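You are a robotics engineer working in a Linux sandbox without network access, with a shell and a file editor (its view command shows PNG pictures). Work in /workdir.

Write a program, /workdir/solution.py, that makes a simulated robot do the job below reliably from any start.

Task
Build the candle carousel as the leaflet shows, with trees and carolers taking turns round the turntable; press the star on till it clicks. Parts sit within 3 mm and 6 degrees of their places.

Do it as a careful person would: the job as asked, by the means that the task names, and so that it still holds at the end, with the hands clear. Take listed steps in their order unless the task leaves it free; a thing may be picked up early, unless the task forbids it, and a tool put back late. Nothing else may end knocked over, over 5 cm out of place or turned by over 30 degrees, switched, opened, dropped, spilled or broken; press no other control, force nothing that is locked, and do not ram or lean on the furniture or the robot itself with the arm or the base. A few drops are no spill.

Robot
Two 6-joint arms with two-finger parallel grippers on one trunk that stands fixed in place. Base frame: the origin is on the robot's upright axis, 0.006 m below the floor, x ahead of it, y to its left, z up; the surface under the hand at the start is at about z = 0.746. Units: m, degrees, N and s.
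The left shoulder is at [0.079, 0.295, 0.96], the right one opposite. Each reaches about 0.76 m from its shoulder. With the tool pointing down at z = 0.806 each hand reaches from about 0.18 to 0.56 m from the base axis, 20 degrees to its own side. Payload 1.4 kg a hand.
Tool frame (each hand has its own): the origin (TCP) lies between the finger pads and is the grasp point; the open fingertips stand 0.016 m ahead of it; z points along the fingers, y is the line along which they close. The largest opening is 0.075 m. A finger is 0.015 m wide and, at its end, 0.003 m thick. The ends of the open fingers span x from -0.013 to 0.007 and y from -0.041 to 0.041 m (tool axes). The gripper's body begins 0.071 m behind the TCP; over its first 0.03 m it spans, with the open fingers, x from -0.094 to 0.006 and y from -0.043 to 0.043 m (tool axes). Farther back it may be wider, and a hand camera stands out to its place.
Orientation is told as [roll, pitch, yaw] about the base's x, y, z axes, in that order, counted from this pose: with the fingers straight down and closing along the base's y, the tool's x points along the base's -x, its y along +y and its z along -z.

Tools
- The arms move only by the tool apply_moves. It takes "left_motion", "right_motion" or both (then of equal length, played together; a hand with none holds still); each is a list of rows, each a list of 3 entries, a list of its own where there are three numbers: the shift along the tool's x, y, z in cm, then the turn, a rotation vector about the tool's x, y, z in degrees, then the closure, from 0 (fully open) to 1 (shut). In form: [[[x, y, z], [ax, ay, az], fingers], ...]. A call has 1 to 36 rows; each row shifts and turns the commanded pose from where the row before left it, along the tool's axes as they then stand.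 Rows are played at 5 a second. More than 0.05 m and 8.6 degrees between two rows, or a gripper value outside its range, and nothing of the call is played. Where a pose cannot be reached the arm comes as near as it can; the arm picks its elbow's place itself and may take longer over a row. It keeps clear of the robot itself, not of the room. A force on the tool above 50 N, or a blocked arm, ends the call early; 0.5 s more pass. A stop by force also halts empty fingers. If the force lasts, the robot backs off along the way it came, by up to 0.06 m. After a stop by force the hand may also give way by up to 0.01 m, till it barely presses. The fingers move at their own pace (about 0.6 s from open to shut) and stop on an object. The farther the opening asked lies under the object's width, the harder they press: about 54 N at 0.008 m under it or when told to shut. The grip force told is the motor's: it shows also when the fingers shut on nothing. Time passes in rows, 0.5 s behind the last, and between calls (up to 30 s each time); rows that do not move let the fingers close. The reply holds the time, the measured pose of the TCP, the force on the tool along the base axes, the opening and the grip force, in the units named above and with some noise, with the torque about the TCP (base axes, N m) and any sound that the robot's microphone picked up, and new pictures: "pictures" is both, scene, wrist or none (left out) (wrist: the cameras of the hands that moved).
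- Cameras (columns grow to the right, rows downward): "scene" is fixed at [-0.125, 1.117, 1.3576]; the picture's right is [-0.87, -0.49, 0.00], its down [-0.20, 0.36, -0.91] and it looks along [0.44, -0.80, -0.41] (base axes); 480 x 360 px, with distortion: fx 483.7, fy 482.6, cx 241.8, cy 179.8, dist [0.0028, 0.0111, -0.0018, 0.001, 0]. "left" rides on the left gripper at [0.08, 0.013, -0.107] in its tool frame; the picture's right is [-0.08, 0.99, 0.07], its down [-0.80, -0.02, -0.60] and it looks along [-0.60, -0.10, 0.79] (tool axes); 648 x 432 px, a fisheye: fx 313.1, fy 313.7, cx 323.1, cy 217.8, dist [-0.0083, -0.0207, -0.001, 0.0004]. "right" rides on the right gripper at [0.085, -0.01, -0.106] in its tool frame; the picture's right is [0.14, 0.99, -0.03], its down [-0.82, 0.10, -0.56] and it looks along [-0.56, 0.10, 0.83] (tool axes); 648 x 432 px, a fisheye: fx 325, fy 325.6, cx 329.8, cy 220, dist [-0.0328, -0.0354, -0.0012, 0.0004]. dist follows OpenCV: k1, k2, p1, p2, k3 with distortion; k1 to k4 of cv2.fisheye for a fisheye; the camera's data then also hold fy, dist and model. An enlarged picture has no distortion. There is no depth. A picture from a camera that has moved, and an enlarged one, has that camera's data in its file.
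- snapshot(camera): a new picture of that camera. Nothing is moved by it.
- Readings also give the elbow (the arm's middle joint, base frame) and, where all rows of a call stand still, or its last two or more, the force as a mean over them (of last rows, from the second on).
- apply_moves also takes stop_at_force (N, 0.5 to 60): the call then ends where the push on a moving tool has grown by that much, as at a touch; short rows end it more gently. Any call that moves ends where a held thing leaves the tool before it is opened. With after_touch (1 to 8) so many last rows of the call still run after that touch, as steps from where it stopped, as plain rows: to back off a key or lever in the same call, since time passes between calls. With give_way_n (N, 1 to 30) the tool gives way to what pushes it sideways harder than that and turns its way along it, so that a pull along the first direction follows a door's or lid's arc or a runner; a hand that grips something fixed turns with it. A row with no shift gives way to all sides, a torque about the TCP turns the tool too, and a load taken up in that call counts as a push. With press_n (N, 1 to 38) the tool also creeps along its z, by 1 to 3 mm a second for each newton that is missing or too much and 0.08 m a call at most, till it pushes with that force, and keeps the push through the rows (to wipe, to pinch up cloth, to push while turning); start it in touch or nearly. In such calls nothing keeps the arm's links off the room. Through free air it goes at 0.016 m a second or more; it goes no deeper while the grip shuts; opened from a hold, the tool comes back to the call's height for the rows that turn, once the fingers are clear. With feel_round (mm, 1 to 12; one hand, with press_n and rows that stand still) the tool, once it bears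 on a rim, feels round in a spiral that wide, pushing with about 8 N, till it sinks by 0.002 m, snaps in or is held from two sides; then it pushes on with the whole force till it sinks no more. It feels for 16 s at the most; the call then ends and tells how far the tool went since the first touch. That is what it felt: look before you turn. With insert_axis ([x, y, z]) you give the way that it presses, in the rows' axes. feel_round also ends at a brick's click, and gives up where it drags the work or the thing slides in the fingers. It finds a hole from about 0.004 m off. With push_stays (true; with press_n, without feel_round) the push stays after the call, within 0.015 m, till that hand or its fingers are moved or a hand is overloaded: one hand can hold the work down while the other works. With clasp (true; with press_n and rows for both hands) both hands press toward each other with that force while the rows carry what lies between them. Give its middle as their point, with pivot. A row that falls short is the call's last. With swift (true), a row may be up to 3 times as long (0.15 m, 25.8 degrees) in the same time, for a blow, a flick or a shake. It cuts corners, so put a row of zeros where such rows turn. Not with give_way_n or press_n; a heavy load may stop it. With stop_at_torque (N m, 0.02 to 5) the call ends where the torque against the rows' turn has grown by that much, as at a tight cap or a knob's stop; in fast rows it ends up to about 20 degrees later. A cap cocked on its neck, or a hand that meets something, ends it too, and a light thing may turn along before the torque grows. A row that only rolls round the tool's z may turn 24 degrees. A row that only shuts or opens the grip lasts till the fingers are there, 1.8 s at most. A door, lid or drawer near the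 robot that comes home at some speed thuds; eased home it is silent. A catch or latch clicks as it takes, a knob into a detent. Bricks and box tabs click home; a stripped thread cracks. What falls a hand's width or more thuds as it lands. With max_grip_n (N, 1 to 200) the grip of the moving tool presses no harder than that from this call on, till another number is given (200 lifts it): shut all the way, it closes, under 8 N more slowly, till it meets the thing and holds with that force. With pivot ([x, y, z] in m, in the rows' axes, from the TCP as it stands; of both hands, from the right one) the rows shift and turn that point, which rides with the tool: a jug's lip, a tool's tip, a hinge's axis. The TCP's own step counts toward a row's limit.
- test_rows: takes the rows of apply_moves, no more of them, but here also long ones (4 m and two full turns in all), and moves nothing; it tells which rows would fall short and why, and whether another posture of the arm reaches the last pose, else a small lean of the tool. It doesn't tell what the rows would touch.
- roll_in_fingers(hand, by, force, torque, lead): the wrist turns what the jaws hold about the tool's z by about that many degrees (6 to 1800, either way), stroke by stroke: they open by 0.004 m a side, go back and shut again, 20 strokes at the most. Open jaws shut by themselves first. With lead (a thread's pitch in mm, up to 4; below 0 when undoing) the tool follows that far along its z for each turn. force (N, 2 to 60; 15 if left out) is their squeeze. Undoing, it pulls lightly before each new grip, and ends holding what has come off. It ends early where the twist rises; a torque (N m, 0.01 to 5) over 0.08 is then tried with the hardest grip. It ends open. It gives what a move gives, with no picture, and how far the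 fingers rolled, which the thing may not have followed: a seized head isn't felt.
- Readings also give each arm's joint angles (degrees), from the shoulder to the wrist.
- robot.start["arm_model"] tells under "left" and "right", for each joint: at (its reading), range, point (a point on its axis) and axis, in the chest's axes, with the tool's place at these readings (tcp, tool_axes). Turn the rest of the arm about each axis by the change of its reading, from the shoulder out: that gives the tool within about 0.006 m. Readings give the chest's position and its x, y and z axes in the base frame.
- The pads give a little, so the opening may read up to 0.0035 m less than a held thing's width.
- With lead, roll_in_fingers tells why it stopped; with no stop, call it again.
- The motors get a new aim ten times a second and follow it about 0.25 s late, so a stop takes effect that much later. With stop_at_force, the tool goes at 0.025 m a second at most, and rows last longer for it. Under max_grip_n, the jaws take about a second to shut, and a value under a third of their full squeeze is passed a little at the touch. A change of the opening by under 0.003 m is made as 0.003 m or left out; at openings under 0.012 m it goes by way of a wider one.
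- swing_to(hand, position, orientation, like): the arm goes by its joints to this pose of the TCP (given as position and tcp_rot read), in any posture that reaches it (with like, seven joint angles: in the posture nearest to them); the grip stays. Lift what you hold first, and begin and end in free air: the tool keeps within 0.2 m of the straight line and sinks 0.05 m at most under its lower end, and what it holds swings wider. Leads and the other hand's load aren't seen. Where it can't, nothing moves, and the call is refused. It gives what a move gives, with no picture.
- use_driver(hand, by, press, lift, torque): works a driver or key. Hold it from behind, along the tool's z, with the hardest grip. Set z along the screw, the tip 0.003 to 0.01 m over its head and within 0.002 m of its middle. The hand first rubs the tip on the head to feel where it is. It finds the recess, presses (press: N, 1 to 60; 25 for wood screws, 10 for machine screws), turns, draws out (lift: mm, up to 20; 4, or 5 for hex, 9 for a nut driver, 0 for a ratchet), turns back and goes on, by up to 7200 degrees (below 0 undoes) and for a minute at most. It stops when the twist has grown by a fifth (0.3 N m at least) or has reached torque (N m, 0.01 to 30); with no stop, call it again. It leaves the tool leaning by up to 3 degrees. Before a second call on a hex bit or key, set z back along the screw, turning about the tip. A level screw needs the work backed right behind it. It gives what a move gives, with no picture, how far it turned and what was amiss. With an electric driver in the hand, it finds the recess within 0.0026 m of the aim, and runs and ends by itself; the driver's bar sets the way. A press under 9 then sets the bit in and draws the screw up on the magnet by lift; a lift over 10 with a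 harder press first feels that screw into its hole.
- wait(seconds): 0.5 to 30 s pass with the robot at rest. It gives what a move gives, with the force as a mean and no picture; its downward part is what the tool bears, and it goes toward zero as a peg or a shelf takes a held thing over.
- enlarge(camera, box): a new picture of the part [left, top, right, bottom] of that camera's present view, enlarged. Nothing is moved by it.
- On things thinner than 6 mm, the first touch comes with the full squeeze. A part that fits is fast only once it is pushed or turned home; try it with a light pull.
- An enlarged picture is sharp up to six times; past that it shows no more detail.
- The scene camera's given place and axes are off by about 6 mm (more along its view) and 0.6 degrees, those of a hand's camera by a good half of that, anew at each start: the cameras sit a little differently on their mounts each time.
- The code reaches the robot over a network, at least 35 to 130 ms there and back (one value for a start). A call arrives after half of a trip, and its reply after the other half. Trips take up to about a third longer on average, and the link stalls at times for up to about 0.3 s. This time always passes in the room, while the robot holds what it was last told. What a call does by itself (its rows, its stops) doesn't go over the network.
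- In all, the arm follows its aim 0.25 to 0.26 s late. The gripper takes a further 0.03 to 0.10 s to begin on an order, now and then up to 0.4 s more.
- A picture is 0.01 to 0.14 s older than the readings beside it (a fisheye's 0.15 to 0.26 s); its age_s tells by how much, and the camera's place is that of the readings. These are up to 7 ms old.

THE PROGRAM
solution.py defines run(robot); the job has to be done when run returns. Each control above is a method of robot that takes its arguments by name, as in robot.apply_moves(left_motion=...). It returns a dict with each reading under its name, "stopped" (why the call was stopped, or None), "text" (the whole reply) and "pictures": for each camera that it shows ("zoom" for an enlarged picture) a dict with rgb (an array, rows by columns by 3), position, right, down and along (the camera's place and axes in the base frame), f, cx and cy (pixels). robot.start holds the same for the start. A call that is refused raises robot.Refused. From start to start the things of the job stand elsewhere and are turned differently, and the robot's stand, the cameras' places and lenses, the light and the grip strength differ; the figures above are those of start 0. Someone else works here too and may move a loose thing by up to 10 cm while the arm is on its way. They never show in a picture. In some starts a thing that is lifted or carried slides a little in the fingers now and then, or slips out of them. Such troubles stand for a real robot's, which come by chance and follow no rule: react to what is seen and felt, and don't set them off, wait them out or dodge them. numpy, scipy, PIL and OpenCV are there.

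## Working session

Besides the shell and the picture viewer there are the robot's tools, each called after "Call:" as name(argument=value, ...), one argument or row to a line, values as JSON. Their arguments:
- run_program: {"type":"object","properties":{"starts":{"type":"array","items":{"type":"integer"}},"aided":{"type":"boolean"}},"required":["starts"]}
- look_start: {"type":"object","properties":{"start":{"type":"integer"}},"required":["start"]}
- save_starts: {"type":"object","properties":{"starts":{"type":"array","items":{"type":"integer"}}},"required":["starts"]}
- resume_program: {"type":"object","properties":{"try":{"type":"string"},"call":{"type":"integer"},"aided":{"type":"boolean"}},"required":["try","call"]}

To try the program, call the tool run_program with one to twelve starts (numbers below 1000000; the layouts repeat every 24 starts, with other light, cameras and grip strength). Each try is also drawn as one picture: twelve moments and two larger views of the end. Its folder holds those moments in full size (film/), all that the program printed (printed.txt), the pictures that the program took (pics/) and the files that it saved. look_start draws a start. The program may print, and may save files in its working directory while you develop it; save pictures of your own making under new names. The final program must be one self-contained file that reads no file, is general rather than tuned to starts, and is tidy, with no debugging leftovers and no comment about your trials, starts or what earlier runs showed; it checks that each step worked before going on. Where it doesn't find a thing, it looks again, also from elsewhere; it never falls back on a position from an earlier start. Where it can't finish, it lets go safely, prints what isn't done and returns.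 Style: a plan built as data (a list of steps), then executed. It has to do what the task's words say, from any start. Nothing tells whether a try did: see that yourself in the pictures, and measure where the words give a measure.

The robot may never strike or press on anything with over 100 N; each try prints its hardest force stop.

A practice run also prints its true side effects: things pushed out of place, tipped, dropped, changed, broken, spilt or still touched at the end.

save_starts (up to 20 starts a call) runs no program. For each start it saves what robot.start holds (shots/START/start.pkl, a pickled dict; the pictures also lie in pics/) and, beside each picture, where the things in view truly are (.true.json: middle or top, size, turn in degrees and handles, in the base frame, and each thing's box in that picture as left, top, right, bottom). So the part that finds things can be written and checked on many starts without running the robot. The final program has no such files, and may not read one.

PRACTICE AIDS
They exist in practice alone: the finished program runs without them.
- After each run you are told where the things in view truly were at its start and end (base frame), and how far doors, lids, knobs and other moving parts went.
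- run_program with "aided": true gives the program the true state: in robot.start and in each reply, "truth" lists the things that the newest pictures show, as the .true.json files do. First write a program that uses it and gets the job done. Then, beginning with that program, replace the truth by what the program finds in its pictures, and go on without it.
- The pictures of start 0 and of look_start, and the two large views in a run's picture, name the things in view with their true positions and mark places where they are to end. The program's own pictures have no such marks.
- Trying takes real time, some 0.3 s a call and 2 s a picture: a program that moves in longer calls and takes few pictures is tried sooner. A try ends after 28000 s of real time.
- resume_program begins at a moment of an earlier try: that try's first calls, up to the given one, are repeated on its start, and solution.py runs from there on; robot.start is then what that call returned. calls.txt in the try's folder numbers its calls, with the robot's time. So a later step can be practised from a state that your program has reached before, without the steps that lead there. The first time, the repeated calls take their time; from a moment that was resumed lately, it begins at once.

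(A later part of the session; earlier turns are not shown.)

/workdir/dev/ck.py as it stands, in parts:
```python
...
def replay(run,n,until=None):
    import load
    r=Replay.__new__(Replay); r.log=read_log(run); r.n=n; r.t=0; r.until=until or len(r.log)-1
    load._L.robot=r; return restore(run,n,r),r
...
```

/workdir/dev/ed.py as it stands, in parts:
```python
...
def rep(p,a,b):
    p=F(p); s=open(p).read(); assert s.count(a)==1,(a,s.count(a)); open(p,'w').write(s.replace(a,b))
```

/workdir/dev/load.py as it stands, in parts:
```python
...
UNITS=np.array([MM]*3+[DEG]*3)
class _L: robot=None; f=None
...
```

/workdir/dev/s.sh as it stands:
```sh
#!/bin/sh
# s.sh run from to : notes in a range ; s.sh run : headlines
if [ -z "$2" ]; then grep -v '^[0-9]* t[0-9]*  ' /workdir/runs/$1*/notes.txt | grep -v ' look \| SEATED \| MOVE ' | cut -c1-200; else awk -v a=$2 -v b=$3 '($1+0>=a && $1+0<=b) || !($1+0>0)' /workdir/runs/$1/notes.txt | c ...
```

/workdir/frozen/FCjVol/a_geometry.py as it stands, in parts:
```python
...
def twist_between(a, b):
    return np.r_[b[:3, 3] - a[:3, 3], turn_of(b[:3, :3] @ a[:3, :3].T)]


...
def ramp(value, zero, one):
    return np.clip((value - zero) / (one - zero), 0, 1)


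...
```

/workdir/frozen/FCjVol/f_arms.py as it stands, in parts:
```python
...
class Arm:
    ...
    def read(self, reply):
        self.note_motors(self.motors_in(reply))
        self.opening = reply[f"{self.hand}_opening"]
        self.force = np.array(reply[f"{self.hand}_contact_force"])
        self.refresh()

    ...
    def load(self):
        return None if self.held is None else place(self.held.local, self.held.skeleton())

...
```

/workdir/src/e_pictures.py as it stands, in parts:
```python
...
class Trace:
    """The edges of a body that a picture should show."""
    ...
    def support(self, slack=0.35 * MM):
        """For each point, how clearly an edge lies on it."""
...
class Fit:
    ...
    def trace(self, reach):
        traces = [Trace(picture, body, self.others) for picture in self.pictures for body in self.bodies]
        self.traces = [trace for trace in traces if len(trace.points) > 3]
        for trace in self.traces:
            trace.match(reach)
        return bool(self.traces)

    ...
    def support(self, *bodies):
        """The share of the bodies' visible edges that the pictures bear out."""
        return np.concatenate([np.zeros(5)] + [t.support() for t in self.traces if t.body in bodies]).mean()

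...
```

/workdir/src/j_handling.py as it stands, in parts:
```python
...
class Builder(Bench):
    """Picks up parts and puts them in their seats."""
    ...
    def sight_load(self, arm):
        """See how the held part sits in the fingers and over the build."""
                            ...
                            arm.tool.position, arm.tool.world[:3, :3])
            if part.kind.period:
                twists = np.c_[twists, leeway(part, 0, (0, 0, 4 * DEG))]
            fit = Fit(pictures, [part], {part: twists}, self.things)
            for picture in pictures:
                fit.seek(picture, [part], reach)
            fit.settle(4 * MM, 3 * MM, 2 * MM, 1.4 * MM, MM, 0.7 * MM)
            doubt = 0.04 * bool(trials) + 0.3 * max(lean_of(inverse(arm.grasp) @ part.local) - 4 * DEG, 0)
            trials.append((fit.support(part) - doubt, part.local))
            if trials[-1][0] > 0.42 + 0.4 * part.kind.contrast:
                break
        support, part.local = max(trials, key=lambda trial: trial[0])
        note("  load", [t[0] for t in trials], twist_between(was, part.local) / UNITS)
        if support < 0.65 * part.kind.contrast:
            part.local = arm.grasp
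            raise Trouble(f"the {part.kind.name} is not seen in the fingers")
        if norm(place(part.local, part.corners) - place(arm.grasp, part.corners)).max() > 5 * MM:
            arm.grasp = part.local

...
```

```bash
cd /workdir && cat src/h_planning.py; sed -n '/^class Fit/,$p' src/e_pictures.py; cat dev/ck.py dev/t_l.py
```

```text
# ---------------------------------------------------------------- room to move

SPINS = np.arange(0, 360, 15) * DEG
WIDE_BERTH = 0.04
TRAVEL_GAP = 0.027
JOINT_PACE = np.array([1.6, 1.4, 1.1, 1.1, 1.2, 1.3])


class NoWay(Trouble):
    """An arm cannot get there."""


def travel_time(a, b):
    return norm((a - b) * JOINT_PACE)


def berth(body):
    """The extra distance to keep from a part that stands tall and loose."""
    tippy = body.kind in (PILLAR, SPINDLE, CANDLE) and body.parent is None and not lies(body.world)
    return 5 * MM * tippy


class Space:
    """What an arm has to keep clear of."""

    def __init__(self, arm, floor, bodies):
        self.arm, self.floor = arm, floor
        self.bodies = [(body, berth(body), *body.bounds(berth(body))) for body in bodies]

    def gaps(self, centres, radii, limit=WIDE_BERTH):
        """The least distance, up to limit, of each set of balls from the bodies."""
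        x, y, z = points = np.ascontiguousarray(centres.reshape(-1, 3).T)
        radii = np.broadcast_to(radii, centres.shape[:-1]).ravel()
        free = np.minimum(radii + limit, z - self.floor)
        for body, extra, low, high in self.bodies:
            near = np.flatnonzero((z - free < high[2]) & (y + free > low[1]) & (y - free < high[1]))
            near = near[(x[near] + free[near] > low[0]) & (x[near] - free[near] < high[0])]
            if len(near):
                distances = body.distance(points[:, near].T, free[near] + extra)
                free[near] = np.minimum(free[near], distances - extra * ramp(distances - radii[near], -2 * MM, 8 * MM))
        return (free - radii).reshape(centres.shape[:-1]).min(-1)

    def board_under(self, points):
        """The thickness of the rack's board at those of the points that are over it."""
        reach = RACK.solids[0].corners.max(0)
        return reach[2] * sum((np.abs(body.own(points)[..., :2]) < reach[:2] + MM).all(-1)
                              for body, *_ in self.bodies if body.kind is RACK)

    def clearance(self, joints, opening, limit=WIDE_BERTH, load=None, top=0.0):
        """The arm's least gap in each posture, with the points of a load in the tool's frame.

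        The fingertips may touch a level top at the given height. The robot keeps off its own shelf by the motors'
        angles, so there has to be room by those too.
        """
        centres, radii = self.arm.balls(joints, opening, load=load)
        tips = np.flatnonzero(finger_balls(0)[:, 2] > 0)
        centres[:, tips, 2] = np.maximum(centres[:, tips, 2], top + 11 * MM)
        gaps = np.minimum(self.gaps(centres, radii, limit), self.arm.own_gap(joints))
        near = Space(None, 0, [SHELF]).gaps(centres[:, ::3], radii[::3], 0.07) < 0.06
        if near.any():
            as_read = self.arm.balls(self.arm.motors_for(joints[near]), opening)
            gaps[near] = np.minimum(gaps[near], Space(None, 0, [SHELF]).gaps(*as_read) - 3 * MM)
        return gaps

    def waypoints(self, ends):
        """Postures that lead up, back or aside from the two ends, and some that lie over the way between them."""
        random = np.random.default_rng(0)
        shares = np.clip(random.uniform(-0.5, 1.5, (200, 1)) + random.normal(0, 0.25, (200, 6)), 0, 1)
        lift, bend = random.uniform(0, 0.7, 200), random.uniform(-1.2, 0.6, 200)
        nodes = ends[0] + shares * (ends[1] - ends[0])
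        nodes[:, 1:4] += lift[:, None] * np.c_[-np.ones(200), -bend, 1 + bend]
        up, back = (np.outer(a[1:], UP) for a in grid((0, 0.035, 0.07, 0.11, 0.16, 0.22), (0, 0.05, 0.1)))
        aside = np.concatenate([ring_of(6, 0.05, 7 * height) + height * UP for height in (0.03, 0.1, 0.17)])
        nodes = np.r_[nodes, (ends + random.normal(0, 0.15, (30, 1, 6))).reshape(-1, 6)]
        for tool in tool_pose(self.arm.hand, ends):
            nodes = np.r_[nodes, self.arm.solve(np.r_[pose(up) @ tool @ pose(-back), shifted(tool, aside)])[0]]
        return nodes[self.arm.solve(tool_pose(self.arm.hand, nodes))[1] > 0]

    def route(self, goal, opening, load=None):
        """Stations on a clear way from where the arm is to the goal, and for each whether the way to it is narrow."""
        ends = np.array([self.arm.joints, goal])
        end_gaps = self.clearance(ends, opening, TRAVEL_GAP, load)

        def narrowness(path):
            """From 0 where there is all the room that is wished to 1 where there is just enough."""
            away = travel_time(path[:, None], ends)
            wished = np.minimum((end_gaps - 2 * MM + 0.04 * away).min(1), TRAVEL_GAP - MM)
            least = np.clip((end_gaps - 3.5 * MM + 0.004 * away).min(1), 4 * MM, 9 * MM)
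            return ramp(self.clearance(path, opening, TRAVEL_GAP, load), wished, np.minimum(least, wished - 1.5 * MM))

        if end_gaps[1] < 0 or self.arm.solve(tool_pose(self.arm.hand, goal))[1] < 0:
            raise NoWay(f"there is no room for the {self.arm.hand} arm")
        nodes = self.waypoints(ends)
        nodes = np.r_[ends, nodes[narrowness(nodes) < 0.6]]
        costs, checked = travel_time(nodes[:, None], nodes) + 0.3 + narrowness(nodes), {}
        for _ in range(2000):
            before = dijkstra(costs, indices=0, return_predecessors=True)[1]
            stations = [1]
            while stations[0] > 0:
                stations.insert(0, before[stations[0]])
            if stations[0] < 0:
                break
            legs = list(zip(stations, stations[1:]))
            for a, b in sorted(set(legs) - set(checked)):
                path = np.linspace(nodes[a], nodes[b], int(40 * travel_time(nodes[a], nodes[b])) + 4)
                worst = checked[a, b] = narrowness(path).max()
                if worst > 0:
                    costs += 0.5 * worst * np.outer(*(np.exp(-travel_time(nodes, nodes[k]) / 0.2) for k in (a, b)))
                    costs[a, b] += 4 * worst if worst < 1 else np.inf
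                    break
            else:
                return nodes[stations[1:]], np.array([checked[leg] > 0.1 for leg in legs])
        raise NoWay(f"the {self.arm.hand} arm has no clear way")

    def viewpoints(self, target, distances, enough):
        """Clear postures in which the camera has the target beside the fingers or, to get enough, farther off."""
        for around in ([0 * UP], np.r_[[0 * UP], ring_of(5, 0.06), ring_of(6, 0.13)]):
            index, yaw, tilt, distance = grid(range(len(around)), SPINS, np.arange(-30, 71, 10) * DEG, distances)
            tools = hand_pose((target + around)[index], yaw, tilt)
            tools = tools @ pose(-place(self.arm.mount, np.outer(distance, unit([0, -0.3, 1]))))
            joints, room = self.arm.solve(tools)
            joints = np.random.default_rng(0).permutation(joints[room > 0.06])[:2000]
            joints = joints[self.clearance(joints, WIDEST) > 0.03] if len(joints) else joints
            if len(joints) >= enough:
                break
        return joints[:500]


# ---------------------------------------------------------------- grips

FINGER_ROOM = 11 * MM
BRUSH, BRUSH_COST = 5 * MM, 25.0
SIDES = np.array([1, -1])
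USUAL_EYE, USUAL_GAZE = np.array([0.082, 0, -0.107]), unit([-0.58, 0, 0.81])


class Grips:
    """The grips of a hold: for each style and each spin of the hand, the tool's pose in the part's frame."""

    def __init__(self, kind, hold, scale, tilts=range(-176, 181, 8)):
        sways = np.array([0, -8, 8, -16, 16] if hold.endwise else [0]) * DEG
        heights = np.array(hold.heights) * MM * scale
        height, reach, tilt, sway = grid(heights, (5 * MM, 11.5 * MM), np.radians(tilts), sways)
        hands = hand_pose((0, 0, 0), 0.0, tilt) @ pose(rotation=turn(np.outer(sway, (1, 0, 0))))
        hands = hands @ pose(np.outer(reach, -UP) + (MM, 0, 0))
        self.hold, self.width, self.body = hold, hold.width * MM * scale, Body(None, kind.solids, scale)
        cores = pose(np.outer(height, UP)) @ pitched(90 * DEG * hold.endwise)
        self.tools = cores[:, None] @ spun(SPINS) @ hands[:, None]
        balls = np.r_[finger_balls(round(self.width / MM) + 6), HAND_BALLS + (0, 0, 0, 5 * MM)]
        own_gaps = Space(None, -1, [self.body]).gaps(place(self.tools, balls[:, :3]), balls[:, 3])
        misfits = np.where(own_gaps > MM, 0, np.inf)
        if hold.facings:
            askew = np.abs(wrap(SPINS - hold.facings[0] * DEG, np.pi))
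            misfits = np.where(np.isin(np.rint(SPINS / DEG) % 180, hold.facings), 2 * askew, np.inf)
        styles = 0.2 * (height != height[0]) + 60 * reach + np.minimum(0.4 * tilt ** 2, 1) + 3 * np.abs(sway)
        eyes, gazes = place(self.tools[:, 0], USUAL_EYE[None])[:, 0], self.tools[:, 0, :3, :3] @ USUAL_GAZE
        foot_unseen = ramp((unit(-eyes) * gazes).sum(1), np.cos(30 * DEG), np.cos(42 * DEG))
        seen_end_on = ramp(norm(unit(eyes - cores[:, :3, 3])[:, :2]), 0.6, 0.3) * (kind in (PILLAR, CANDLE))
        self.costs = (styles + 3 * foot_unseen + 0.7 * seen_end_on)[:, None] + misfits

    def footing_costs(self, space, frame):
        """What it costs that fingertips land beside a lying part too early, and so take it too high."""
        hull, tools, hold = place(frame, self.body.hull()), frame @ self.tools, self.hold
        lowest = hull[hull[:, 2].argmin()]
        tips = place(tools, np.c_[tuple(grid((-5 * MM, 6 * MM), SIDES * (self.width + FINGER_ROOM) / 2, [16 * MM]))])
        floors = lowest[2] + np.maximum(space.board_under(tips) - space.board_under(lowest), 0)
        depths = np.maximum(floors - tips[..., 2], 0).max(-1)
        rises = SIDES * self.width / 2 * tools[..., 2, 1:2]
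        landed = rises + (floors - np.tile(rises, 2)).max(-1, keepdims=True)
        along = hold.heights[0] * MM + hold.endwise * SIDES * self.width / 2 * np.sign(self.tools[..., 2, 1:2])
        shortfalls = np.maximum(landed + 3 * MM - frame[2, 3] - along * frame[2, 2], 0).max(-1)
        return np.where(depths < 4 * MM, 0.3 * depths + (1 + 3 * hold.endwise) * shortfalls, np.inf) / MM

    def costs_at(self, space, frame, lift, allowed=True):
        """What it costs to come to each grip of the part at a pose, and to lift it from there.

        As a last resort the hand may brush a neighbour, since the arm is soft.
        """
        tools, top = frame @ self.tools, place(frame, self.body.hull())[:, 2].min() * lies(frame)
        footing = self.footing_costs(space, frame) if lies(frame) else 0
        allowed = allowed & np.isfinite(self.costs + footing) & (tools[..., 2, 2] < 0.3)
        tools, costs = tools[allowed], np.full(allowed.shape, np.inf)
        stations = [tools @ pose(-UP * share * self.hold.stand_off) for share in (0, 1, 0.2, 0.45, 0.7)]
        stations += [shifted(tools, share * lift * UP) for share in (0, 0.4, 1)]
        joints, room = space.arm.solve(np.array(stations))
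        gaps, openings = np.where(room.min(0) > 0.03, 15 * MM, -BRUSH), self.width + np.repeat([FINGER_ROOM, 0], [5, 3])
        for posture, opening, spare in zip(joints, openings, np.array([0, 6, 0, 1, 3, 0, 0, 2]) * MM):
            still = gaps > -BRUSH
            if still.any():
                clear = space.clearance(posture[still], opening, 15 * MM + spare, top=top)
                gaps[still] = np.minimum(gaps[still], clear - spare)
        strain = 0.08 / np.maximum(room.min(0), 0.01) + 0.3 * joints[0, :, 4] ** 2 + 0.05 * joints[0, :, 5] ** 2
        tightness = BRUSH_COST * ((MM / (np.maximum(gaps, 0) + MM)) ** 2 + ramp(gaps, 0, -BRUSH))
        costs[allowed] = np.where(gaps > -BRUSH, tightness + strain, np.inf)
        return costs + footing


grips_for = lru_cache(None)(Grips)


def spins_apart(spacing):
    """For each spin, the spins that differ from it by a multiple of spacing; 0 stands for any."""
    step = max(1, round(spacing / SPINS[1]))
    return (np.arange(len(SPINS))[:, None] + np.arange(0, len(SPINS), step)) % len(SPINS)
class Fit:
    """Moves the loose frames, within their leeway, till the bodies' edges lie on those of the pictures."""

    def __init__(self, pictures, bodies, loose, others=()):
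        self.pictures, self.bodies, self.loose = pictures, bodies, loose
        self.others = list(dict.fromkeys(list(bodies) + list(others)))
        ends = np.cumsum([0] + [twists.shape[1] for twists in loose.values()])
        self.columns = {frame: slice(a, b) for frame, a, b in zip(loose, ends, ends[1:])}
        self.moved, self.outset = np.zeros(ends[-1]), {frame: frame.local for frame in loose}
        self.stiffness = np.eye(ends[-1])
        self.traces, self.score = [], 0.0

    def trace(self, reach):
        traces = [Trace(picture, body, self.others) for picture in self.pictures for body in self.bodies]
        self.traces = [trace for trace in traces if len(trace.points) > 3]
        for trace in self.traces:
            trace.match(reach)
        return bool(self.traces)

    def motion(self, points, frame, against):
        """How points riding on frame move against another frame, for each free parameter."""
        result = np.zeros((len(points), 3, len(self.moved)))
        for sign, chain in ((1, frame.chain()), (-1, against.chain())):
            for link in (link for link in chain if link in self.loose):
                twists = self.loose[link]
                swing = np.cross(twists[3:].T[None], (points - link.position)[:, None])
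                result[:, :, self.columns[link]] += sign * (twists[:3] + swing.transpose(0, 2, 1))
        return result

    def apply(self, step):
        for frame in sorted(self.loose, key=lambda frame: -len(frame.chain())):
            frame.world = nudged(frame.world, self.loose[frame] @ step[self.columns[frame]])
        self.moved += step

    def seek(self, picture, bodies, reach):
        """Slide the bodies together over a picture, by up to reach (m), to where they fit best."""
        traces = [Trace(picture, body, self.others) for body in bodies]
        points, pixels, normals = (np.concatenate([getattr(t, name) for t in traces])
                                   for name in ("points", "pixels", "normals"))
        if len(points) < 10:
            return self
        middle, thin = points.mean(0), slice(None, None, 1 + len(points) // 400)
        span = reach / picture.grain(middle)
        level = picture.level_for(min(reach / 6, 0.9 * MM), middle)
        steps = np.arange(-np.ceil(span / 2 ** level), np.ceil(span / 2 ** level) + 1) * 2 ** level
        shifts = np.stack(np.meshgrid(steps, steps), -1).reshape(-1, 2)
        scores = np.concatenate([picture.edge_score(pixels[thin] + row[:, None], normals[thin], level)
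                                 for row in np.split(shifts, len(steps))]) @ rarity(normals[thin])
        best = shifts[np.argmax(scores * (1 - 0.15 * (norm(shifts) / span) ** 2))]
        self.score = scores.max()
        slope = (picture.pixels(middle + 1e-5 * np.eye(3)) - picture.pixels(middle)).T / 1e-5
        effect = slope @ self.motion(middle[None], bodies[0], picture.camera)[0]
        gain = np.linalg.solve(self.stiffness, effect.T)
        self.apply(gain @ np.linalg.solve(effect @ gain + 0.25 * np.eye(2), best))
        self.stiffness += effect.T @ effect / 4 ** level
        return self

    def try_spins(self, body):
        """Turn a resting body about its own axis to where it fits best."""
        trials, count = [], 18 if body.kind.period else 1
        poses = body.world @ spun(np.arange(count) / count * body.kind.period)
        lowest = place(poses, body.corners)[..., 2].min(1)
        for body.world in poses[lowest > lowest.max() - 2.5 * MM]:
            traces = [Trace(picture, body) for picture in self.pictures]
            scores = [t.picture.edge_score(t.pixels, t.normals, t.picture.level_for(MM, body.position)) for t in traces]
            trials.append((np.concatenate(scores + [np.zeros(5)]).mean(), body.world))
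        body.world = max(trials, key=lambda trial: trial[0])[1]
        return self

    def settle(self, *reaches):
        """Refine with edges looked for within each of these distances (m) in turn."""
        for reach in reaches:
            if not self.trace(reach):
                break
            effect = np.concatenate([np.einsum("ni,nik->nk", t.pull, self.motion(t.points, t.body, t.picture.camera))
                                     for t in self.traces])
            offsets = np.concatenate([t.offsets for t in self.traces])
            weights = np.concatenate([t.weights for t in self.traces])
            spans = np.concatenate([np.full(len(t.points), t.reach) for t in self.traces])
            step = np.zeros(len(self.moved))
            for share in (0.5, 0.4, 0.33, 0.27, 0.22, 0.2):
                width = np.maximum(share * spans, 0.6)
                belief = weights * np.exp(-0.5 * ((offsets - (effect @ step)[:, None]) / width[:, None]) ** 2)
                total = belief.sum(1) + 1e-9
                weighted = effect.T * total / (total + 0.15) / (2 * width) ** 2
                self.stiffness = weighted @ effect + np.eye(len(step))
                step = np.linalg.solve(self.stiffness, weighted @ ((belief * offsets).sum(1) / total) - self.moved)
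            self.apply(step)
        return self

    def undo(self):
        for frame, local in self.outset.items():
            frame.local = local

    def support(self, *bodies):
        """The share of the bodies' visible edges that the pictures bear out."""
        return np.concatenate([np.zeros(5)] + [t.support() for t in self.traces if t.body in bodies]).mean()

    def misses(self, body):
        """Whether the pictures should show a body well, but show neither its edges nor its colours."""
        clear = [t.picture for t in self.traces
                 if t.body is body and share_in_sight(t.picture, body, self.others) > 0.7]
        return bool(clear) and (self.support(body) < body.kind.contrast
                                and paint_score(clear, body.kind.marks, body.world[None], body.scale)[0] < 0.15)
from viz import *
class R: pass
def at(run,n,calls):
    """state at checkpoint n, and the pictures of these calls as seen from the arms in that state"""
    B=restore(run,n,R()); L=read_log(run); P=[]
    for i in calls:
        _,k,rep,*_=L[i]; a=B.arms[k['camera']=='right']; d=list(rep['pictures'].values())[0]; d=dict(d,rgb=cv2.imread(d['file'])[...,::-1].copy())
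        o=B.other(a); P.append(Picture(d,Frame(a.mount,a.tool),[gripper(a.tool,a.opening),SHELF,o.bulk(),gripper(o.tool,o.opening)]))
    return B,P
def replay(run,n,until=None):
    import load
    r=Replay.__new__(Replay); r.log=read_log(run); r.n=n; r.t=0; r.until=until or len(r.log)-1
    load._L.robot=r; return restore(run,n,r),r
def pictures_of(B,run,a,b):
    """pictures of calls a..b, with the arms as read then"""
    L=read_log(run); P=[]
    for i in range(max(1,a-3),b+1):
        n,k,rep,*_=L[i]
        if n=='apply_moves':
            for arm in B.arms: arm.read(rep)
        elif i>=a:
            arm=B.arms[k['camera']=='right']; d=list(rep['pictures'].values())[0]; d=dict(d,rgb=cv2.imread(d['file'])[...,::-1].copy())
            o=B.other(arm); P.append(Picture(d,Frame(arm.mount,arm.tool),[gripper(arm.tool,arm.opening),SHELF,o.bulk(),gripper(o.tool,o.opening)])); P[-1].call=i
    return P
from ck import *
import load
load._L.f=sys.stdout
run,n,until=sys.argv[1],int(sys.argv[2]),int(sys.argv[3])
B,r=replay(run,n,until); keep=[]
sb=Builder.sight_build
def s(self,arms,focus):
    f=sb(self,arms,focus); keep[:]=f.pictures; return f
Builder.sight_build=s
st=[s for s in PLAN if not s.check(B,*s.seats)][0]
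try: st.action(B,*st.seats)
except BaseException as e: print('end',repr(e)[:200])
arm=[a for a in B.arms if a.held][0]; part=arm.held
ims=[draw(p,[part],B.things,up=2,crop=True) for p in keep]; part.local=arm.grasp

sheet(ims,2,960)
```

```bash
cd /workdir && sh dev/s.sh 035_start122 530 600 170 | grep -v "  build\|  load\| approach" | head -50; echo; sh dev/s.sh 035_start123 586 640 190 | grep -v " approach" | head -60
```

```text
537 t819  closed 27.60 of 27.44 [-1.8 -0.5 -0.2 -0.1 0.5 0.0] [-0.2 -1.3 0.9]
540 t825  bring [1.0 0.4 1.1 -0.1 0.1 0.1] [1.0 0.4 1.1 -0.1 0.1 0.1] [0.3 0.9 0.0]
541 t827  bring [1.1 -0.9 -10.9 -0.1 -0.0 0.0] [1.1 -0.9 -10.9 -0.1 -0.0 0.0] [-3.2 2.5 17.8]
543 t830 MOVE star [0.0 0.0 33.0] left 4.96 tilt 64.00 (30)
545 t838   near [2.4 1.1 -1.2 0.2 0.1 -0.3] ()
546 t838   close star [-0.1 -3.3 -0.7 -1.6 -1.7 2.6] (0.95)
546 t838 STAGE star left 11.43 for 41.98 hold (30)
548 t860   near [0.9 -1.2 -0.3 0.2 -0.2 -0.1] ()
549 t860   close star [0.2 0.7 -0.9 0.2 1.0 -0.0] (0.94)
558 t872  closed 27.60 of 27.44 [2.1 0.8 -0.3 0.2 -0.4 0.1] [-0.4 -0.4 1.6]
561 t880  bring [0.6 0.3 1.1 0.2 -0.3 -0.3] [0.6 0.3 1.1 0.2 -0.3 -0.3] [-0.6 -1.0 0.1]
562 t881  bring [-0.3 2.0 -10.9 0.7 0.2 0.0] [-0.3 2.0 -10.9 0.7 0.2 0.0] [-4.1 1.2 8.9]
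564 t885 STAGE star left 6.95 for 8.37 hold (6 3)
566 t905   near [1.9 -2.0 -0.1 -0.2 0.3 0.3] ()
567 t905   close star [2.5 -2.7 -3.5 1.2 1.2 -2.1] (0.93)
571 t912  closed 16.60 of 17.02 [-1.2 -0.5 -0.0 -0.2 0.3 0.1] [0.5 1.0 0.5]
574 t918  bring [0.0 0.2 -0.3 0.1 -0.0 0.1] [0.0 0.2 -0.3 0.1 -0.0 0.1] [0.6 1.5 0.7]
575 t920  bring [0.3 0.1 -7.8 0.0 -0.0 0.1] [0.3 0.1 -7.8 0.0 -0.0 0.1] [-1.0 0.9 6.3]
577 t924 MOVE star [0.0 0.0 33.0] right 4.98 tilt 80.00 (30)
580 t932   near [1.8 -3.1 -3.2 -0.5 0.2 0.1] ()
581 t932   close star [0.2 0.0 -4.1 1.8 1.3 1.4] (0.88)
591 t946  closed 27.30 of 27.44 [-0.5 -1.2 -0.1 -0.3 0.1 0.0] [-0.5 1.2 3.3]

586 t892  bring [0.1 -0.1 -9.5 -0.0 -0.1 0.0] [0.1 -0.1 -9.5 -0.0 -0.1 0.0] [0.8 0.1 8.6]
588 t896 MOVE star [0.0 0.0 33.0] left 2.37 tilt 64.00 (30)
590 t900   near [4.0 -0.8 -0.4 -0.1 0.0 0.3] ((sta 0.18 0.36))
591 t900   close star [3.1 -3.6 -1.4 3.5 2.1 1.9] (0.79)
595 t907  closed 28.10 of 28.64 [-0.3 -0.7 -0.0 -0.2 0.0 0.1] [-0.2 -1.0 4.0]
599 t913   build 1 0.79 ([0.0 0.0 0.0 0.0 0.0 0.0] [1.5 0.3 -0.0 -0.2 -0.4 0.1])
602 t921   build 2 0.75 ([-0.3 -0.5 -5.2 -0.4 -0.2 -0.3] [0.3 0.5 0.3 -0.1 0.1 0.0])
602 t921   load (0.58) [-0.6 0.4 3.2 6.3 -3.6 3.3]
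603 t924  bring [0.4 0.3 0.0 0.2 0.0 0.3] [0.4 0.3 0.0 0.2 0.0 0.3] [0.1 0.5 0.0]
605 t924   build 2 0.74 ([-0.6 1.5 -0.0 0.1 -0.0 -0.4] [-0.3 0.4 0.1 -0.1 -0.0 -0.0])
605 t924   load (0.51 0.59) [1.3 0.3 -5.8 -2.1 11.7 0.2]
605 t924  lined up [6.9 0.2 -1.2 1.4 -11.7 -1.0]
607 t929  bring [-0.1 -1.0 -1.9 0.2 0.3 -0.2] [-0.1 0.6 -0.1 0.1 0.1 0.2] [-0.5 0.7 0.7]
609 t929   build 2 0.77 ([1.9 -2.6 -1.1 -0.3 -0.2 -0.3] [-0.3 0.4 0.4 -0.1 -0.0 -0.1])
609 t929   load (0.44 0.50 0.52 0.49 0.53) [-2.5 0.0 8.4 -2.6 -13.8 -0.9]
609 t929  lined up [-10.8 2.6 -0.1 -1.3 13.9 -2.7]
610 t933  bring [0.1 0.1 -1.2 0.2 0.1 0.1] [0.1 0.1 -1.2 0.2 0.1 0.1] [0.8 0.0 -0.2]
612 t933   build 2 0.75 ([-2.9 4.1 1.0 0.4 0.4 0.6] [0.3 -0.3 -0.4 0.1 0.1 0.0])
612 t933   load (0.59) [0.1 0.1 0.4 -1.7 -1.0 -0.8]
612 t933  lined up [3.2 -4.9 -2.0 -0.2 0.7 -2.4]
613 t936  bring [0.1 -0.6 0.4 -0.2 -0.1 -0.0] [0.1 -0.6 0.4 -0.2 -0.1 -0.0] [0.7 -0.1 0.7]
615 t936   build 2 0.75 ([0.0 -0.0 -0.0 -0.0 -0.0 0.1] [0.1 0.1 0.0 -0.0 -0.0 0.0])
615 t936   load (0.57) [0.1 -0.0 -0.1 0.1 0.2 0.0]
615 t936  lined up [0.1 -0.6 0.5 -0.2 -0.2 0.0]
618 t939   build 2 0.75 ([-0.5 0.7 0.8 -0.2 -0.2 0.3] [-1.4 1.0 1.0 -0.3 -0.3 -0.1])
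618 t939   load (0.58) [-0.2 -0.1 0.3 0.8 0.1 0.3]
618 t939  home 0.00 [-0.2 -0.4 -8.6 1.4 1.2 0.3]
619 t941  bring [1.6 -2.0 6.1 -0.9 -0.5 0.1] [1.6 -2.0 6.1 -0.9 -0.5 0.1] [-0.2 0.8 -0.3]
623 t946  bring [1.1 -2.3 1.6 -0.6 -0.3 -0.1] [0.9 -1.1 2.0 -0.3 -0.3 0.0] [0.2 0.8 0.3]
625 t946   build 2 0.74 ([1.0 -0.6 -0.2 0.0 0.2 -0.4] [1.5 -1.0 -0.9 0.2 0.4 -0.0])
625 t946   load (0.57) [0.1 0.1 0.0 -0.8 -0.1 -0.2]
625 t946  lined up [-2.6 2.0 2.6 -0.5 -0.4 -0.4]
628 t950  bring [0.2 -0.2 2.5 -0.8 -0.4 -0.0] [0.2 -0.5 1.3 -0.4 -0.0 0.2] [0.8 -2.6 0.0]
630 t950   build 2 0.75 ([-0.4 -0.2 -1.0 0.1 0.1 -0.0] [-0.2 0.1 0.2 -0.0 -0.1 0.0])
630 t950   load (0.61) [-0.2 0.0 0.3 0.5 -0.4 0.3]
630 t950  lined up [0.5 -0.7 2.3 -0.6 0.3 0.8]
633 t954   build 2 0.77 ([-0.5 0.2 1.3 -0.1 -0.1 0.0] [-0.5 -0.3 -0.1 0.1 -0.2 0.0])
633 t954   load (0.51 0.49 0.50 0.49 0.45 0.48 0.09 0.46 0.51 0.46 0.26 0.12 0.35 0.46 0.09 0.17 0.13 0.01 0.29 0.08 0.47 0.42 0.07 0.03 0.17 0.02) [0.1 -0.1 -0.5 0.2 1.3 -0.0]
633 t954  home 1.50 [3.7 -0.4 -0.0 0.5 -1.2 0.5]
637 t961   build 2 0.76 ([-0.0 1.4 -0.2 0.2 0.1 0.1] [1.0 -0.5 -0.5 0.1 0.2 0.0])
637 t961 SEATED star [-1.7 -1.3 -12.6 -0.5 0.0 -1.7] (0.12 0.14) at [-4.7 -4.9 196.5]
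637 t961 SECOND LOOK
```

```bash
cd /workdir && ls -la src && cat dev/ed.py && cd dev && python t_l.py 035_start123 588 615 2>&1 | tail -12
```

```text
total 152
drwxr-xr-x 2 agent agent  4096 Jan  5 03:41 .
drwxr-xr-x 9 agent agent  4096 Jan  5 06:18 ..
-rw-r--r-- 1 agent agent  3880 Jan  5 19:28 a_geometry.py
-rw-r--r-- 1 agent agent  2599 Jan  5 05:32 b_arm.py
-rw-r--r-- 1 agent agent 10788 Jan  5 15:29 c_shapes.py
-rw-r--r-- 1 agent agent  7589 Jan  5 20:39 d_kit.py
-rw-r--r-- 1 agent agent 19728 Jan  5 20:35 e_pictures.py
-rw-r--r-- 1 agent agent 12791 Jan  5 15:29 f_arms.py
-rw-r--r-- 1 agent agent 10231 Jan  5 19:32 g_finding.py
-rw-r--r-- 1 agent agent 11864 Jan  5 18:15 h_planning.py
-rw-r--r-- 1 agent agent 20049 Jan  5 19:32 i_bench.py
-rw-r--r-- 1 agent agent 31125 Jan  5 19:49 j_handling.py
-rw-r--r-- 1 agent agent  3053 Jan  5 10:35 k_plan.py
import glob
def F(p): return glob.glob('/workdir/src/'+p+'*')[0] if len(p)==1 else p
def sub(p,a,b,new):
    p=F(p); s=open(p).read(); assert s.count(a)==1,(a,s.count(a)); i=s.index(a); j=s.index(b,i+1) if b else len(s); open(p,'w').write(s[:i]+new+s[j:])
def rep(p,a,b):
    p=F(p); s=open(p).read(); assert s.count(a)==1,(a,s.count(a)); open(p,'w').write(s.replace(a,b))
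609 t929   build 2 0.77 ([1.9 -2.5 -1.1 -0.3 -0.2 -0.3] [-0.3 0.4 0.4 -0.1 -0.0 -0.1])
609 t929   load (0.44 0.50 0.51 0.49 0.51 0.52 0.35 0.55) [-2.4 -0.0 8.0 -0.9 -13.6 -0.3]
609 t929  lined up [-10.4 2.6 0.0 -1.7 13.7 -0.9]
610 t933  bring [0.6 0.1 -1.2 0.1 -0.2 1.9] [0.6 0.1 -1.2 0.1 -0.2 1.9] [0.8 0.0 -0.2]
612 t933   build 2 0.75 ([-2.8 4.1 1.0 0.4 0.4 0.6] [0.2 -0.3 -0.4 0.1 0.0 0.0])
612 t933   load (0.58) [0.0 0.1 0.7 -3.0 -1.2 -1.5]
612 t933  lined up [3.2 -4.8 -2.0 -0.2 0.5 -2.0]
613 t936  bring [0.1 -0.7 0.3 -0.2 -0.2 0.3] [0.1 -0.7 0.3 -0.2 -0.2 0.3] [0.7 -0.1 0.7]
615 t936   build 2 0.75 ([-0.0 -0.1 -0.1 -0.1 -0.0 0.1] [0.1 0.1 0.1 -0.0 -0.0 0.0])
615 t936   load (0.57) [0.0 -0.0 -0.1 0.3 0.2 0.1]
615 t936  lined up [0.1 -0.6 0.5 -0.2 -0.3 0.6]
end End()
```

View /tmp/m.png

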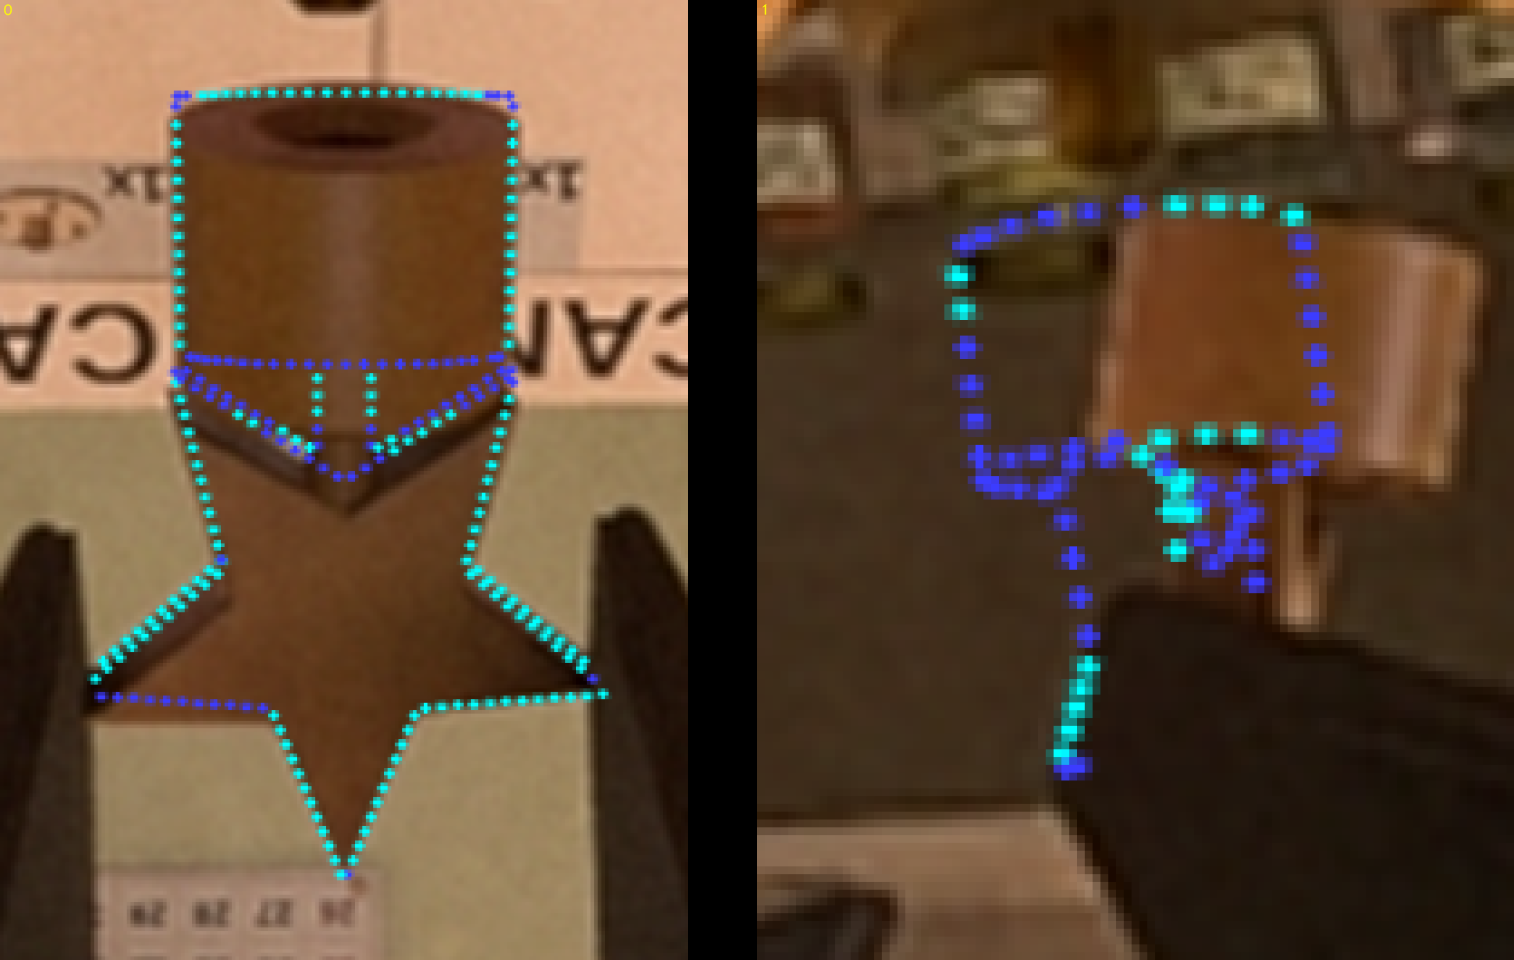

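```bash
cd /workdir && sed -n '/^class Trace/,/^class Fit/p' src/e_pictures.py; cat dev/t_l4.py; ls runs | grep held | head; ls runs/held_* | head -5; cat dev/t_l2.py; cat dev/par.sh
```

```text
class Trace:
    """The edges of a body that a picture should show."""

    def __init__(self, picture, body, others=(), spacing=6):
        self.picture, self.body = picture, body
        step = max(spacing * picture.grain(body.position), 0.6 * MM)
        points, directions, outward = body.outline(picture.camera.position, step)
        foreshortening = ramp(norm(np.cross(directions, unit(points - picture.camera.position))), 0, 0.6)
        seen = picture.shows(points + SKIN * outward, [body] + [b for b in others if b is not body])
        seen &= np.diff(np.rint(np.cumsum(foreshortening)), prepend=0) > 0
        self.local = place(inverse(body.world), points[seen])
        self.directions = directions[seen] @ body.world[:3, :3]
        self.reddening = np.zeros(len(self.local))
        for height, sign in body.kind.borders if body.kind else ():
            self.reddening[np.abs(self.local[:, 2] - height * MM * body.scale) < SKIN] = sign
        self.update()

    def update(self):
        self.points = place(self.body.world, self.local)
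        self.pixels = self.picture.pixels(self.points)
        ahead = self.picture.pixels(place(self.body.world, self.local + 1e-5 * self.directions))
        self.normals = unit(ahead - self.pixels)[:, ::-1] * [1, -1]

    def match(self, reach):
        """Note the edges within reach (m) of each point, and how a shift of the point moves it over them."""
        self.pull = np.stack([((self.picture.pixels(self.points + 1e-5 * axis) - self.pixels) * self.normals).sum(1)
                              for axis in np.eye(3)], 1) / 1e-5
        self.reach = max(reach * np.median(norm(self.pull)), 2.5)
        reddening = self.reddening * np.sign(self.pull @ self.body.world[:3, 2])
        self.offsets, self.weights = self.picture.edges_near(self.pixels, self.normals, reddening, self.reach)

    def support(self, slack=0.35 * MM):
        """For each point, how clearly an edge lies on it."""
        if not len(self.points):
            return np.zeros(0)
        self.update()
        self.match(2 * slack)
        return (np.minimum(2 * self.weights, 1) * (np.abs(self.offsets) < self.reach / 2.2)).max(1)


def rarity(normals):
    """Weights that give edges of a rare direction more say."""
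    weights = 1 / (0.25 + ((normals @ normals.T) ** 8).mean(1))
    return weights / weights.sum()


def leeway(frame, shift, angle, pivot=None, axes=None):
    """One-sigma twists of a frame, as columns: shifts along and turns about axes through pivot."""
    axes = np.eye(3) if axes is None else axes
    arm = np.zeros(3) if pivot is None else frame.position - pivot
    twists = [np.r_[size * axis, 0, 0, 0] for size, axis in zip(np.broadcast_to(shift, 3), axes.T) if size]
    twists += [size * np.r_[np.cross(axis, arm), axis] for size, axis in zip(np.broadcast_to(angle, 3), axes.T) if size]
    return np.array(twists).T


class Fit:
from ck import *
import load,collections
want=sys.argv[1].split(','); ims=[];lab=[]; cnt=collections.Counter()
for f in sorted(glob.glob('/workdir/runs/held_*/ck_*'))[::int(sys.argv[3]) if len(sys.argv)>3 else 1]:
    run,n=f.split('/')[-2],int(f.split('_')[-1][:-4]); B=restore(run,n,R()); part=[a.held for a in B.arms if a.held][0]
    if part.kind.name in want and cnt[part.kind]<int(sys.argv[2]):
        cnt[part.kind]+=1; ims+=[draw(p,[part],B.things,up=2,crop=True) for p in B.keep]; lab+=[run[14:]+':%d'%n]*len(B.keep)
sheet(ims,5,400,labels=lab)
held_034_start133
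held_034_start134
held_034_start135
held_034_start136
held_034_start137
held_034_start152
held_035_start120
held_035_start121
held_035_start122
held_035_start123
runs/held_034_start133:
ck_110.pkl
ck_135.pkl
ck_212.pkl
ck_333.pkl
from ck import *
import load,io,re
CASES='035_start123:286 028_start70:305 029_start71:216 029_start72:251 030_start73:304 030_start89:294 030_start96:338 032_start119:251 032_start119:309 032_start77:263 032_start78:279 033_start127:223 033_start127:258 033_start132:235 034_start137:338 034_start152:275 035_start121:276 035_start122:289 030_start95:278'.split()
for c in (sys.argv[2:] or CASES)[int(sys.argv[1])::2]:
    run,n=c.split(':'); n=int(n)
    until=[int(l.split()[0]) for l in open(f'/workdir/runs/{run}/notes.txt') if ('SEATED' in l or 'TROUBLE' in l) and int(l.split()[0])>n][0]
    load._L.f=buf=io.StringIO(); B,r=replay(run,n,until)
    st=[s for s in PLAN if not s.check(B,*s.seats)][0]
    L=r.log
    def pg(self,arm,over,gate,stop):
        while True:
            while L[r.n+1][0]=='apply_moves':
                r.n+=1
                for a in self.arms: a.read(L[r.n][2])
            if arm.opening>arm.held.kind.holds[0].width*MM+4*MM or r.n>=until-1: raise StopIteration
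            self.sight_load(arm)
    Builder.pass_gate=pg
    try: st.action(B,*st.seats)
    except BaseException as e:
        if not isinstance(e,StopIteration): print(c,'end',repr(e)[:100])
    o=[]
    for m in re.finditer(r' load \((.*?)\) \[(.*?)\]',buf.getvalue()):
        v=np.array(m[2].split(),float); s=list(map(float,m[1].split())); o.append('%.2f/%d %.1fmm %.1f°'%(max(s),len(s),norm(v[:3]),v[4]))
    print(c[9:],' | '.join(o),flush=True)
export OMP_NUM_THREADS=1 OPENBLAS_NUM_THREADS=1; f=$1; shift; python $f 0 "$@" > /tmp/o0 2>&1 & python $f 1 "$@" > /tmp/o1 2>&1; wait; cat /tmp/o0 /tmp/o1 | sort -n -s -k1,1
```

```bash
cd /workdir/dev && cat > t_l5.py <<'E'
from ck import *
import load,io,re
kind=sys.argv[2]
CASES=[]
for f in sorted(glob.glob('/workdir/runs/03[2-9]_start*/notes.txt')+glob.glob('/workdir/runs/04*_start*/notes.txt')):
    ns=[l.split()[0] for l in open(f) if 'MOVE '+kind in l]; txt=open(f).read().split('\n')
    for n in ns:
        after=[l for l in txt if l[:1].isdigit() and int(l.split()[0])>int(n) and any(w in l for w in('SEATED','TROUBLE','MOVE','STAGE'))]
        if after and 'SEATED' in after[0]: CASES.append(f.split('/')[-2]+':'+n)
for c in (sys.argv[3:] or CASES)[int(sys.argv[1])::2]:
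    run,n=c.split(':'); n=int(n)
    until=[int(l.split()[0]) for l in open(f'/workdir/runs/{run}/notes.txt') if ('SEATED' in l or 'TROUBLE' in l) and int(l.split()[0])>n][0]
    load._L.f=buf=io.StringIO()
    try: B,r=replay(run,n,until)
    except Exception as e: print(c,'no',repr(e)[:60]); continue
    st=[s for s in PLAN if not s.check(B,*s.seats)][0]
    L=r.log; out=[]; keep=[]
    sb=Builder.__dict__.get('_sb') or Builder.sight_build; Builder._sb=sb
    def s(self,arms,focus):
        f=sb(self,arms,focus); keep[:]=[f]; return f
    Builder.sight_build=s
    sl=Builder.__dict__.get('_sl') or Builder.sight_load; Builder._sl=sl
    def s2(self,arm):
        was=arm.held.local; sl(self,arm); T=[Trace(p,arm.held,self.things) for p in keep[0].pictures]
        k=len(re.findall(r' load \((.*?)\)',buf.getvalue())[-1].split()); d=twist_between(was,arm.held.local)/UNITS
        out.append(','.join('%.2f'%t.support().mean()+'(%d)'%len(t.points)*(not out) if len(t.points) else '-' for t in T)+'/%d %.0f°'%(k,d[4]))
    Builder.sight_load=s2
    def pg(self,arm,over,gate,stop):
        while True:
            while L[r.n+1][0]=='apply_moves':
                r.n+=1
                for a in self.arms: a.read(L[r.n][2])
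            if arm.opening>arm.held.kind.holds[0].width*MM+4*MM or r.n>=until-2: raise StopIteration
            self.sight_load(arm)
    Builder.pass_gate=pg
    try: st.action(B,*st.seats)
    except BaseException as e:
        if not isinstance(e,StopIteration): out.append('end '+repr(e)[:50])
    print(c[9:],' | '.join(out),flush=True)
E
time sh par.sh t_l5.py star
```

```text
DIVERGED at 618 enlarge apply_moves
76:577 0.58(130),0.55(63)/1 3° | 0.52,0.66/1 0° | 0.60,0.56/1 -0°
77:501 0.57(138),0.62(59)/1 -2° | 0.61,0.52/1 0° | 0.62,0.67/1 0°
78:525 0.54(148),0.74(78)/1 -0° | 0.44,0.67/26 0° | 0.66,0.67/1 -0°
92:554 0.64(168),0.53(57)/1 0° | 0.61,0.47/1 -0° | 0.61,0.37/1 1° | 0.64,0.53/1 -1°
94:604 end End()
119:634 0.61(131),0.45(73)/1 1° | 0.62,0.51/1 0° | 0.62,0.59/1 0°
120:580 0.61(154),0.57(74)/1 3° | 0.61,0.53/1 0° | 0.59,0.57/1 0°
121:512 0.68(126),0.56(64)/1 0° | 0.64,0.56/1 -0° | 0.70,0.65/1 1°
122:577 0.54(127),0.69(92)/1 1° | 0.52,0.71/1 -1° | 0.61,0.53/1 0°
123:762 0.69(132),0.71(66)/1 1° | 0.66,0.72/1 -0° | 0.70,0.64/1 0°
123:588 0.66(130),0.19(27)/1 -4° | 0.66,0.67/2 12° | 0.64,0.12/8 -14° | 0.69,0.33/1 -1° | 0.69,0.28/1 0° | 0.65,0.34/1 0° | 0.68,0.35/1 -0° | 0.66,0.26/1 1° | 0.62,0.62/26 16°
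127:519 end Trouble('the hand did not get to the star')
128:619 0.67(150),0.46(39)/1 2° | 0.63,0.51/1 -2° | 0.67,0.58/1 0°
129:515 0.59(156),0.74(58)/1 -0° | 0.52,0.64/1 -0° | 0.92,0.67/1 1°
130:519 end Trouble('the hand did not get to the star')
131:520 0.61(131),0.60(53)/1 1° | 0.58,0.72/1 1° | 0.64,0.69/1 -0°
132:502 0.61(129),0.70(68)/1 0° | 0.71,0.60/1 0° | 0.70,0.71/1 0°
133:514 0.65(135),0.61(61)/1 4° | 0.60,0.58/1 -0° | 0.66,0.61/1 -0°
134:524 0.46(145),0.65(89)/26 2° | 0.40,0.78/26 -1° | 0.42,0.80/1 1° | 0.55,0.67/1 -1°
135:554 0.57(124),0.59(73)/1 0° | 0.63,0.55/1 0° | 0.56,0.53/1 -1°
136:504 0.59(173),0.52(61)/1 -0° | 0.70,0.29/1 -0° | 0.64,0.40/1 0° | 0.68,0.46/4 -1° | 0.65,0.44/1 0° | 0.65,0.38/26 0° | 0.63,0.44/1 0°
137:732 0.65(119),0.67(54)/1 1° | 0.62,0.76/1 0° | 0.64,0.65/1 0°
138:558 0.70(146),0.19(52)/1 3° | 0.69,0.25/11 1° | 0.59,0.47/1 -1° | 0.67,0.31/1 -0° | 0.69,0.42/1 1° | 0.72,0.22/1 -1° | 0.63,0.43/1 -0°
139:499 0.72(131),0.72(55)/1 2° | 0.67,0.73/1 -1° | 0.71,0.72/1 -1°
152:582 0.62(139),0.69(51)/1 2° | 0.59,0.61/1 -0° | 0.47,0.68/1 -0°
real	1m44.520s
user	2m53.471s
sys	0m2.202s
```

```bash
cd /workdir/dev && cp -r ../src /tmp/src_035b && python - <<'E'
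from ed import *
rep('j','''            trials.append((fit.support(part) - doubt, part.local))
            if trials[-1][0] > 0.42 + 0.4 * part.kind.contrast:
                break
''','''            shares = np.array([trace.support().mean() for trace in fit.traces])
            says = ramp(np.array([len(trace.points) for trace in fit.traces]), 0, 40)
            trials.append((shares @ says / (says.sum() + 0.05) - doubt, part.local))
            if min([trials[-1][0], *shares[says > 0.5] + 0.08]) > 0.42 + 0.4 * part.kind.contrast:
                break
''')
E
time sh par.sh t_l5.py star
```

```text
DIVERGED at 618 enlarge apply_moves
76:577 0.58(130),0.55(63)/1 3° | 0.52,0.66/1 0° | 0.60,0.56/1 -0°
77:501 0.57(138),0.62(59)/1 -2° | 0.61,0.52/1 0° | 0.62,0.67/1 0°
78:525 0.54(148),0.74(78)/1 -0° | 0.44,0.67/26 0° | 0.66,0.67/1 -0°
92:554 0.64(168),0.53(57)/1 0° | 0.61,0.47/26 -0° | 0.61,0.37/26 1° | 0.64,0.53/1 -1°
94:604 end End()
119:634 0.61(131),0.45(73)/26 1° | 0.62,0.51/1 0° | 0.62,0.59/1 0°
120:580 0.61(154),0.57(74)/1 3° | 0.61,0.53/1 0° | 0.59,0.57/1 0°
121:512 0.68(126),0.56(64)/1 0° | 0.64,0.56/1 -0° | 0.70,0.65/1 1°
122:577 0.54(127),0.69(92)/1 1° | 0.52,0.71/1 -1° | 0.61,0.53/1 0°
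123:762 0.69(132),0.71(66)/1 1° | 0.66,0.72/1 -0° | 0.70,0.64/1 0°
123:588 0.63(129),0.56(27)/2 8° | 0.48,0.61/1 -5° | 0.55,0.76/12 5° | 0.70,0.53/2 -0° | 0.68,0.53/2 -0° | 0.68,0.49/26 0° | 0.70,0.50/4 -0° | 0.77,0.47/9 1° | 0.63,0.65/1 2°
127:519 end Trouble('the hand did not get to the star')
128:619 0.67(150),0.46(39)/1 2° | 0.63,0.51/1 -2° | 0.67,0.58/1 0°
129:515 0.59(156),0.74(58)/1 -0° | 0.52,0.64/1 -0° | 0.92,0.67/1 1°
130:519 end Trouble('the hand did not get to the star')
131:520 0.61(131),0.60(53)/1 1° | 0.58,0.72/1 1° | 0.64,0.69/1 -0°
132:502 0.61(129),0.70(68)/1 0° | 0.71,0.60/1 0° | 0.70,0.71/1 0°
133:514 0.65(135),0.61(61)/1 4° | 0.60,0.58/1 -0° | 0.66,0.61/1 -0°
134:524 0.46(145),0.65(89)/1 2° | 0.40,0.78/26 -1° | 0.42,0.80/6 1° | 0.55,0.67/1 -1°
135:554 0.57(124),0.59(73)/1 0° | 0.63,0.55/1 0° | 0.56,0.53/1 -1°
136:504 0.59(173),0.52(61)/1 -0° | 0.70,0.29/26 -0° | 0.64,0.40/26 0° | 0.69,0.46/26 -1° | 0.66,0.43/1 0° | 0.56,0.48/26 1° | 0.65,0.47/1 -1°
137:732 0.65(119),0.67(54)/1 1° | 0.62,0.76/1 0° | 0.64,0.65/1 0°
138:558 0.70(146),0.19(52)/26 3° | 0.62,0.42/26 1° | 0.60,0.47/26 -1° | 0.70,0.42/26 1° | 0.79,0.48/1 -1° | 0.73,0.44/26 -0° | 0.74,0.45/4 1°
139:499 0.72(131),0.72(55)/1 2° | 0.67,0.73/1 -1° | 0.71,0.72/1 -1°
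152:582 0.62(139),0.69(51)/1 2° | 0.59,0.61/1 -0° | 0.47,0.68/1 -0°
real	1m57.232s
user	3m13.958s
sys	0m1.321s
```

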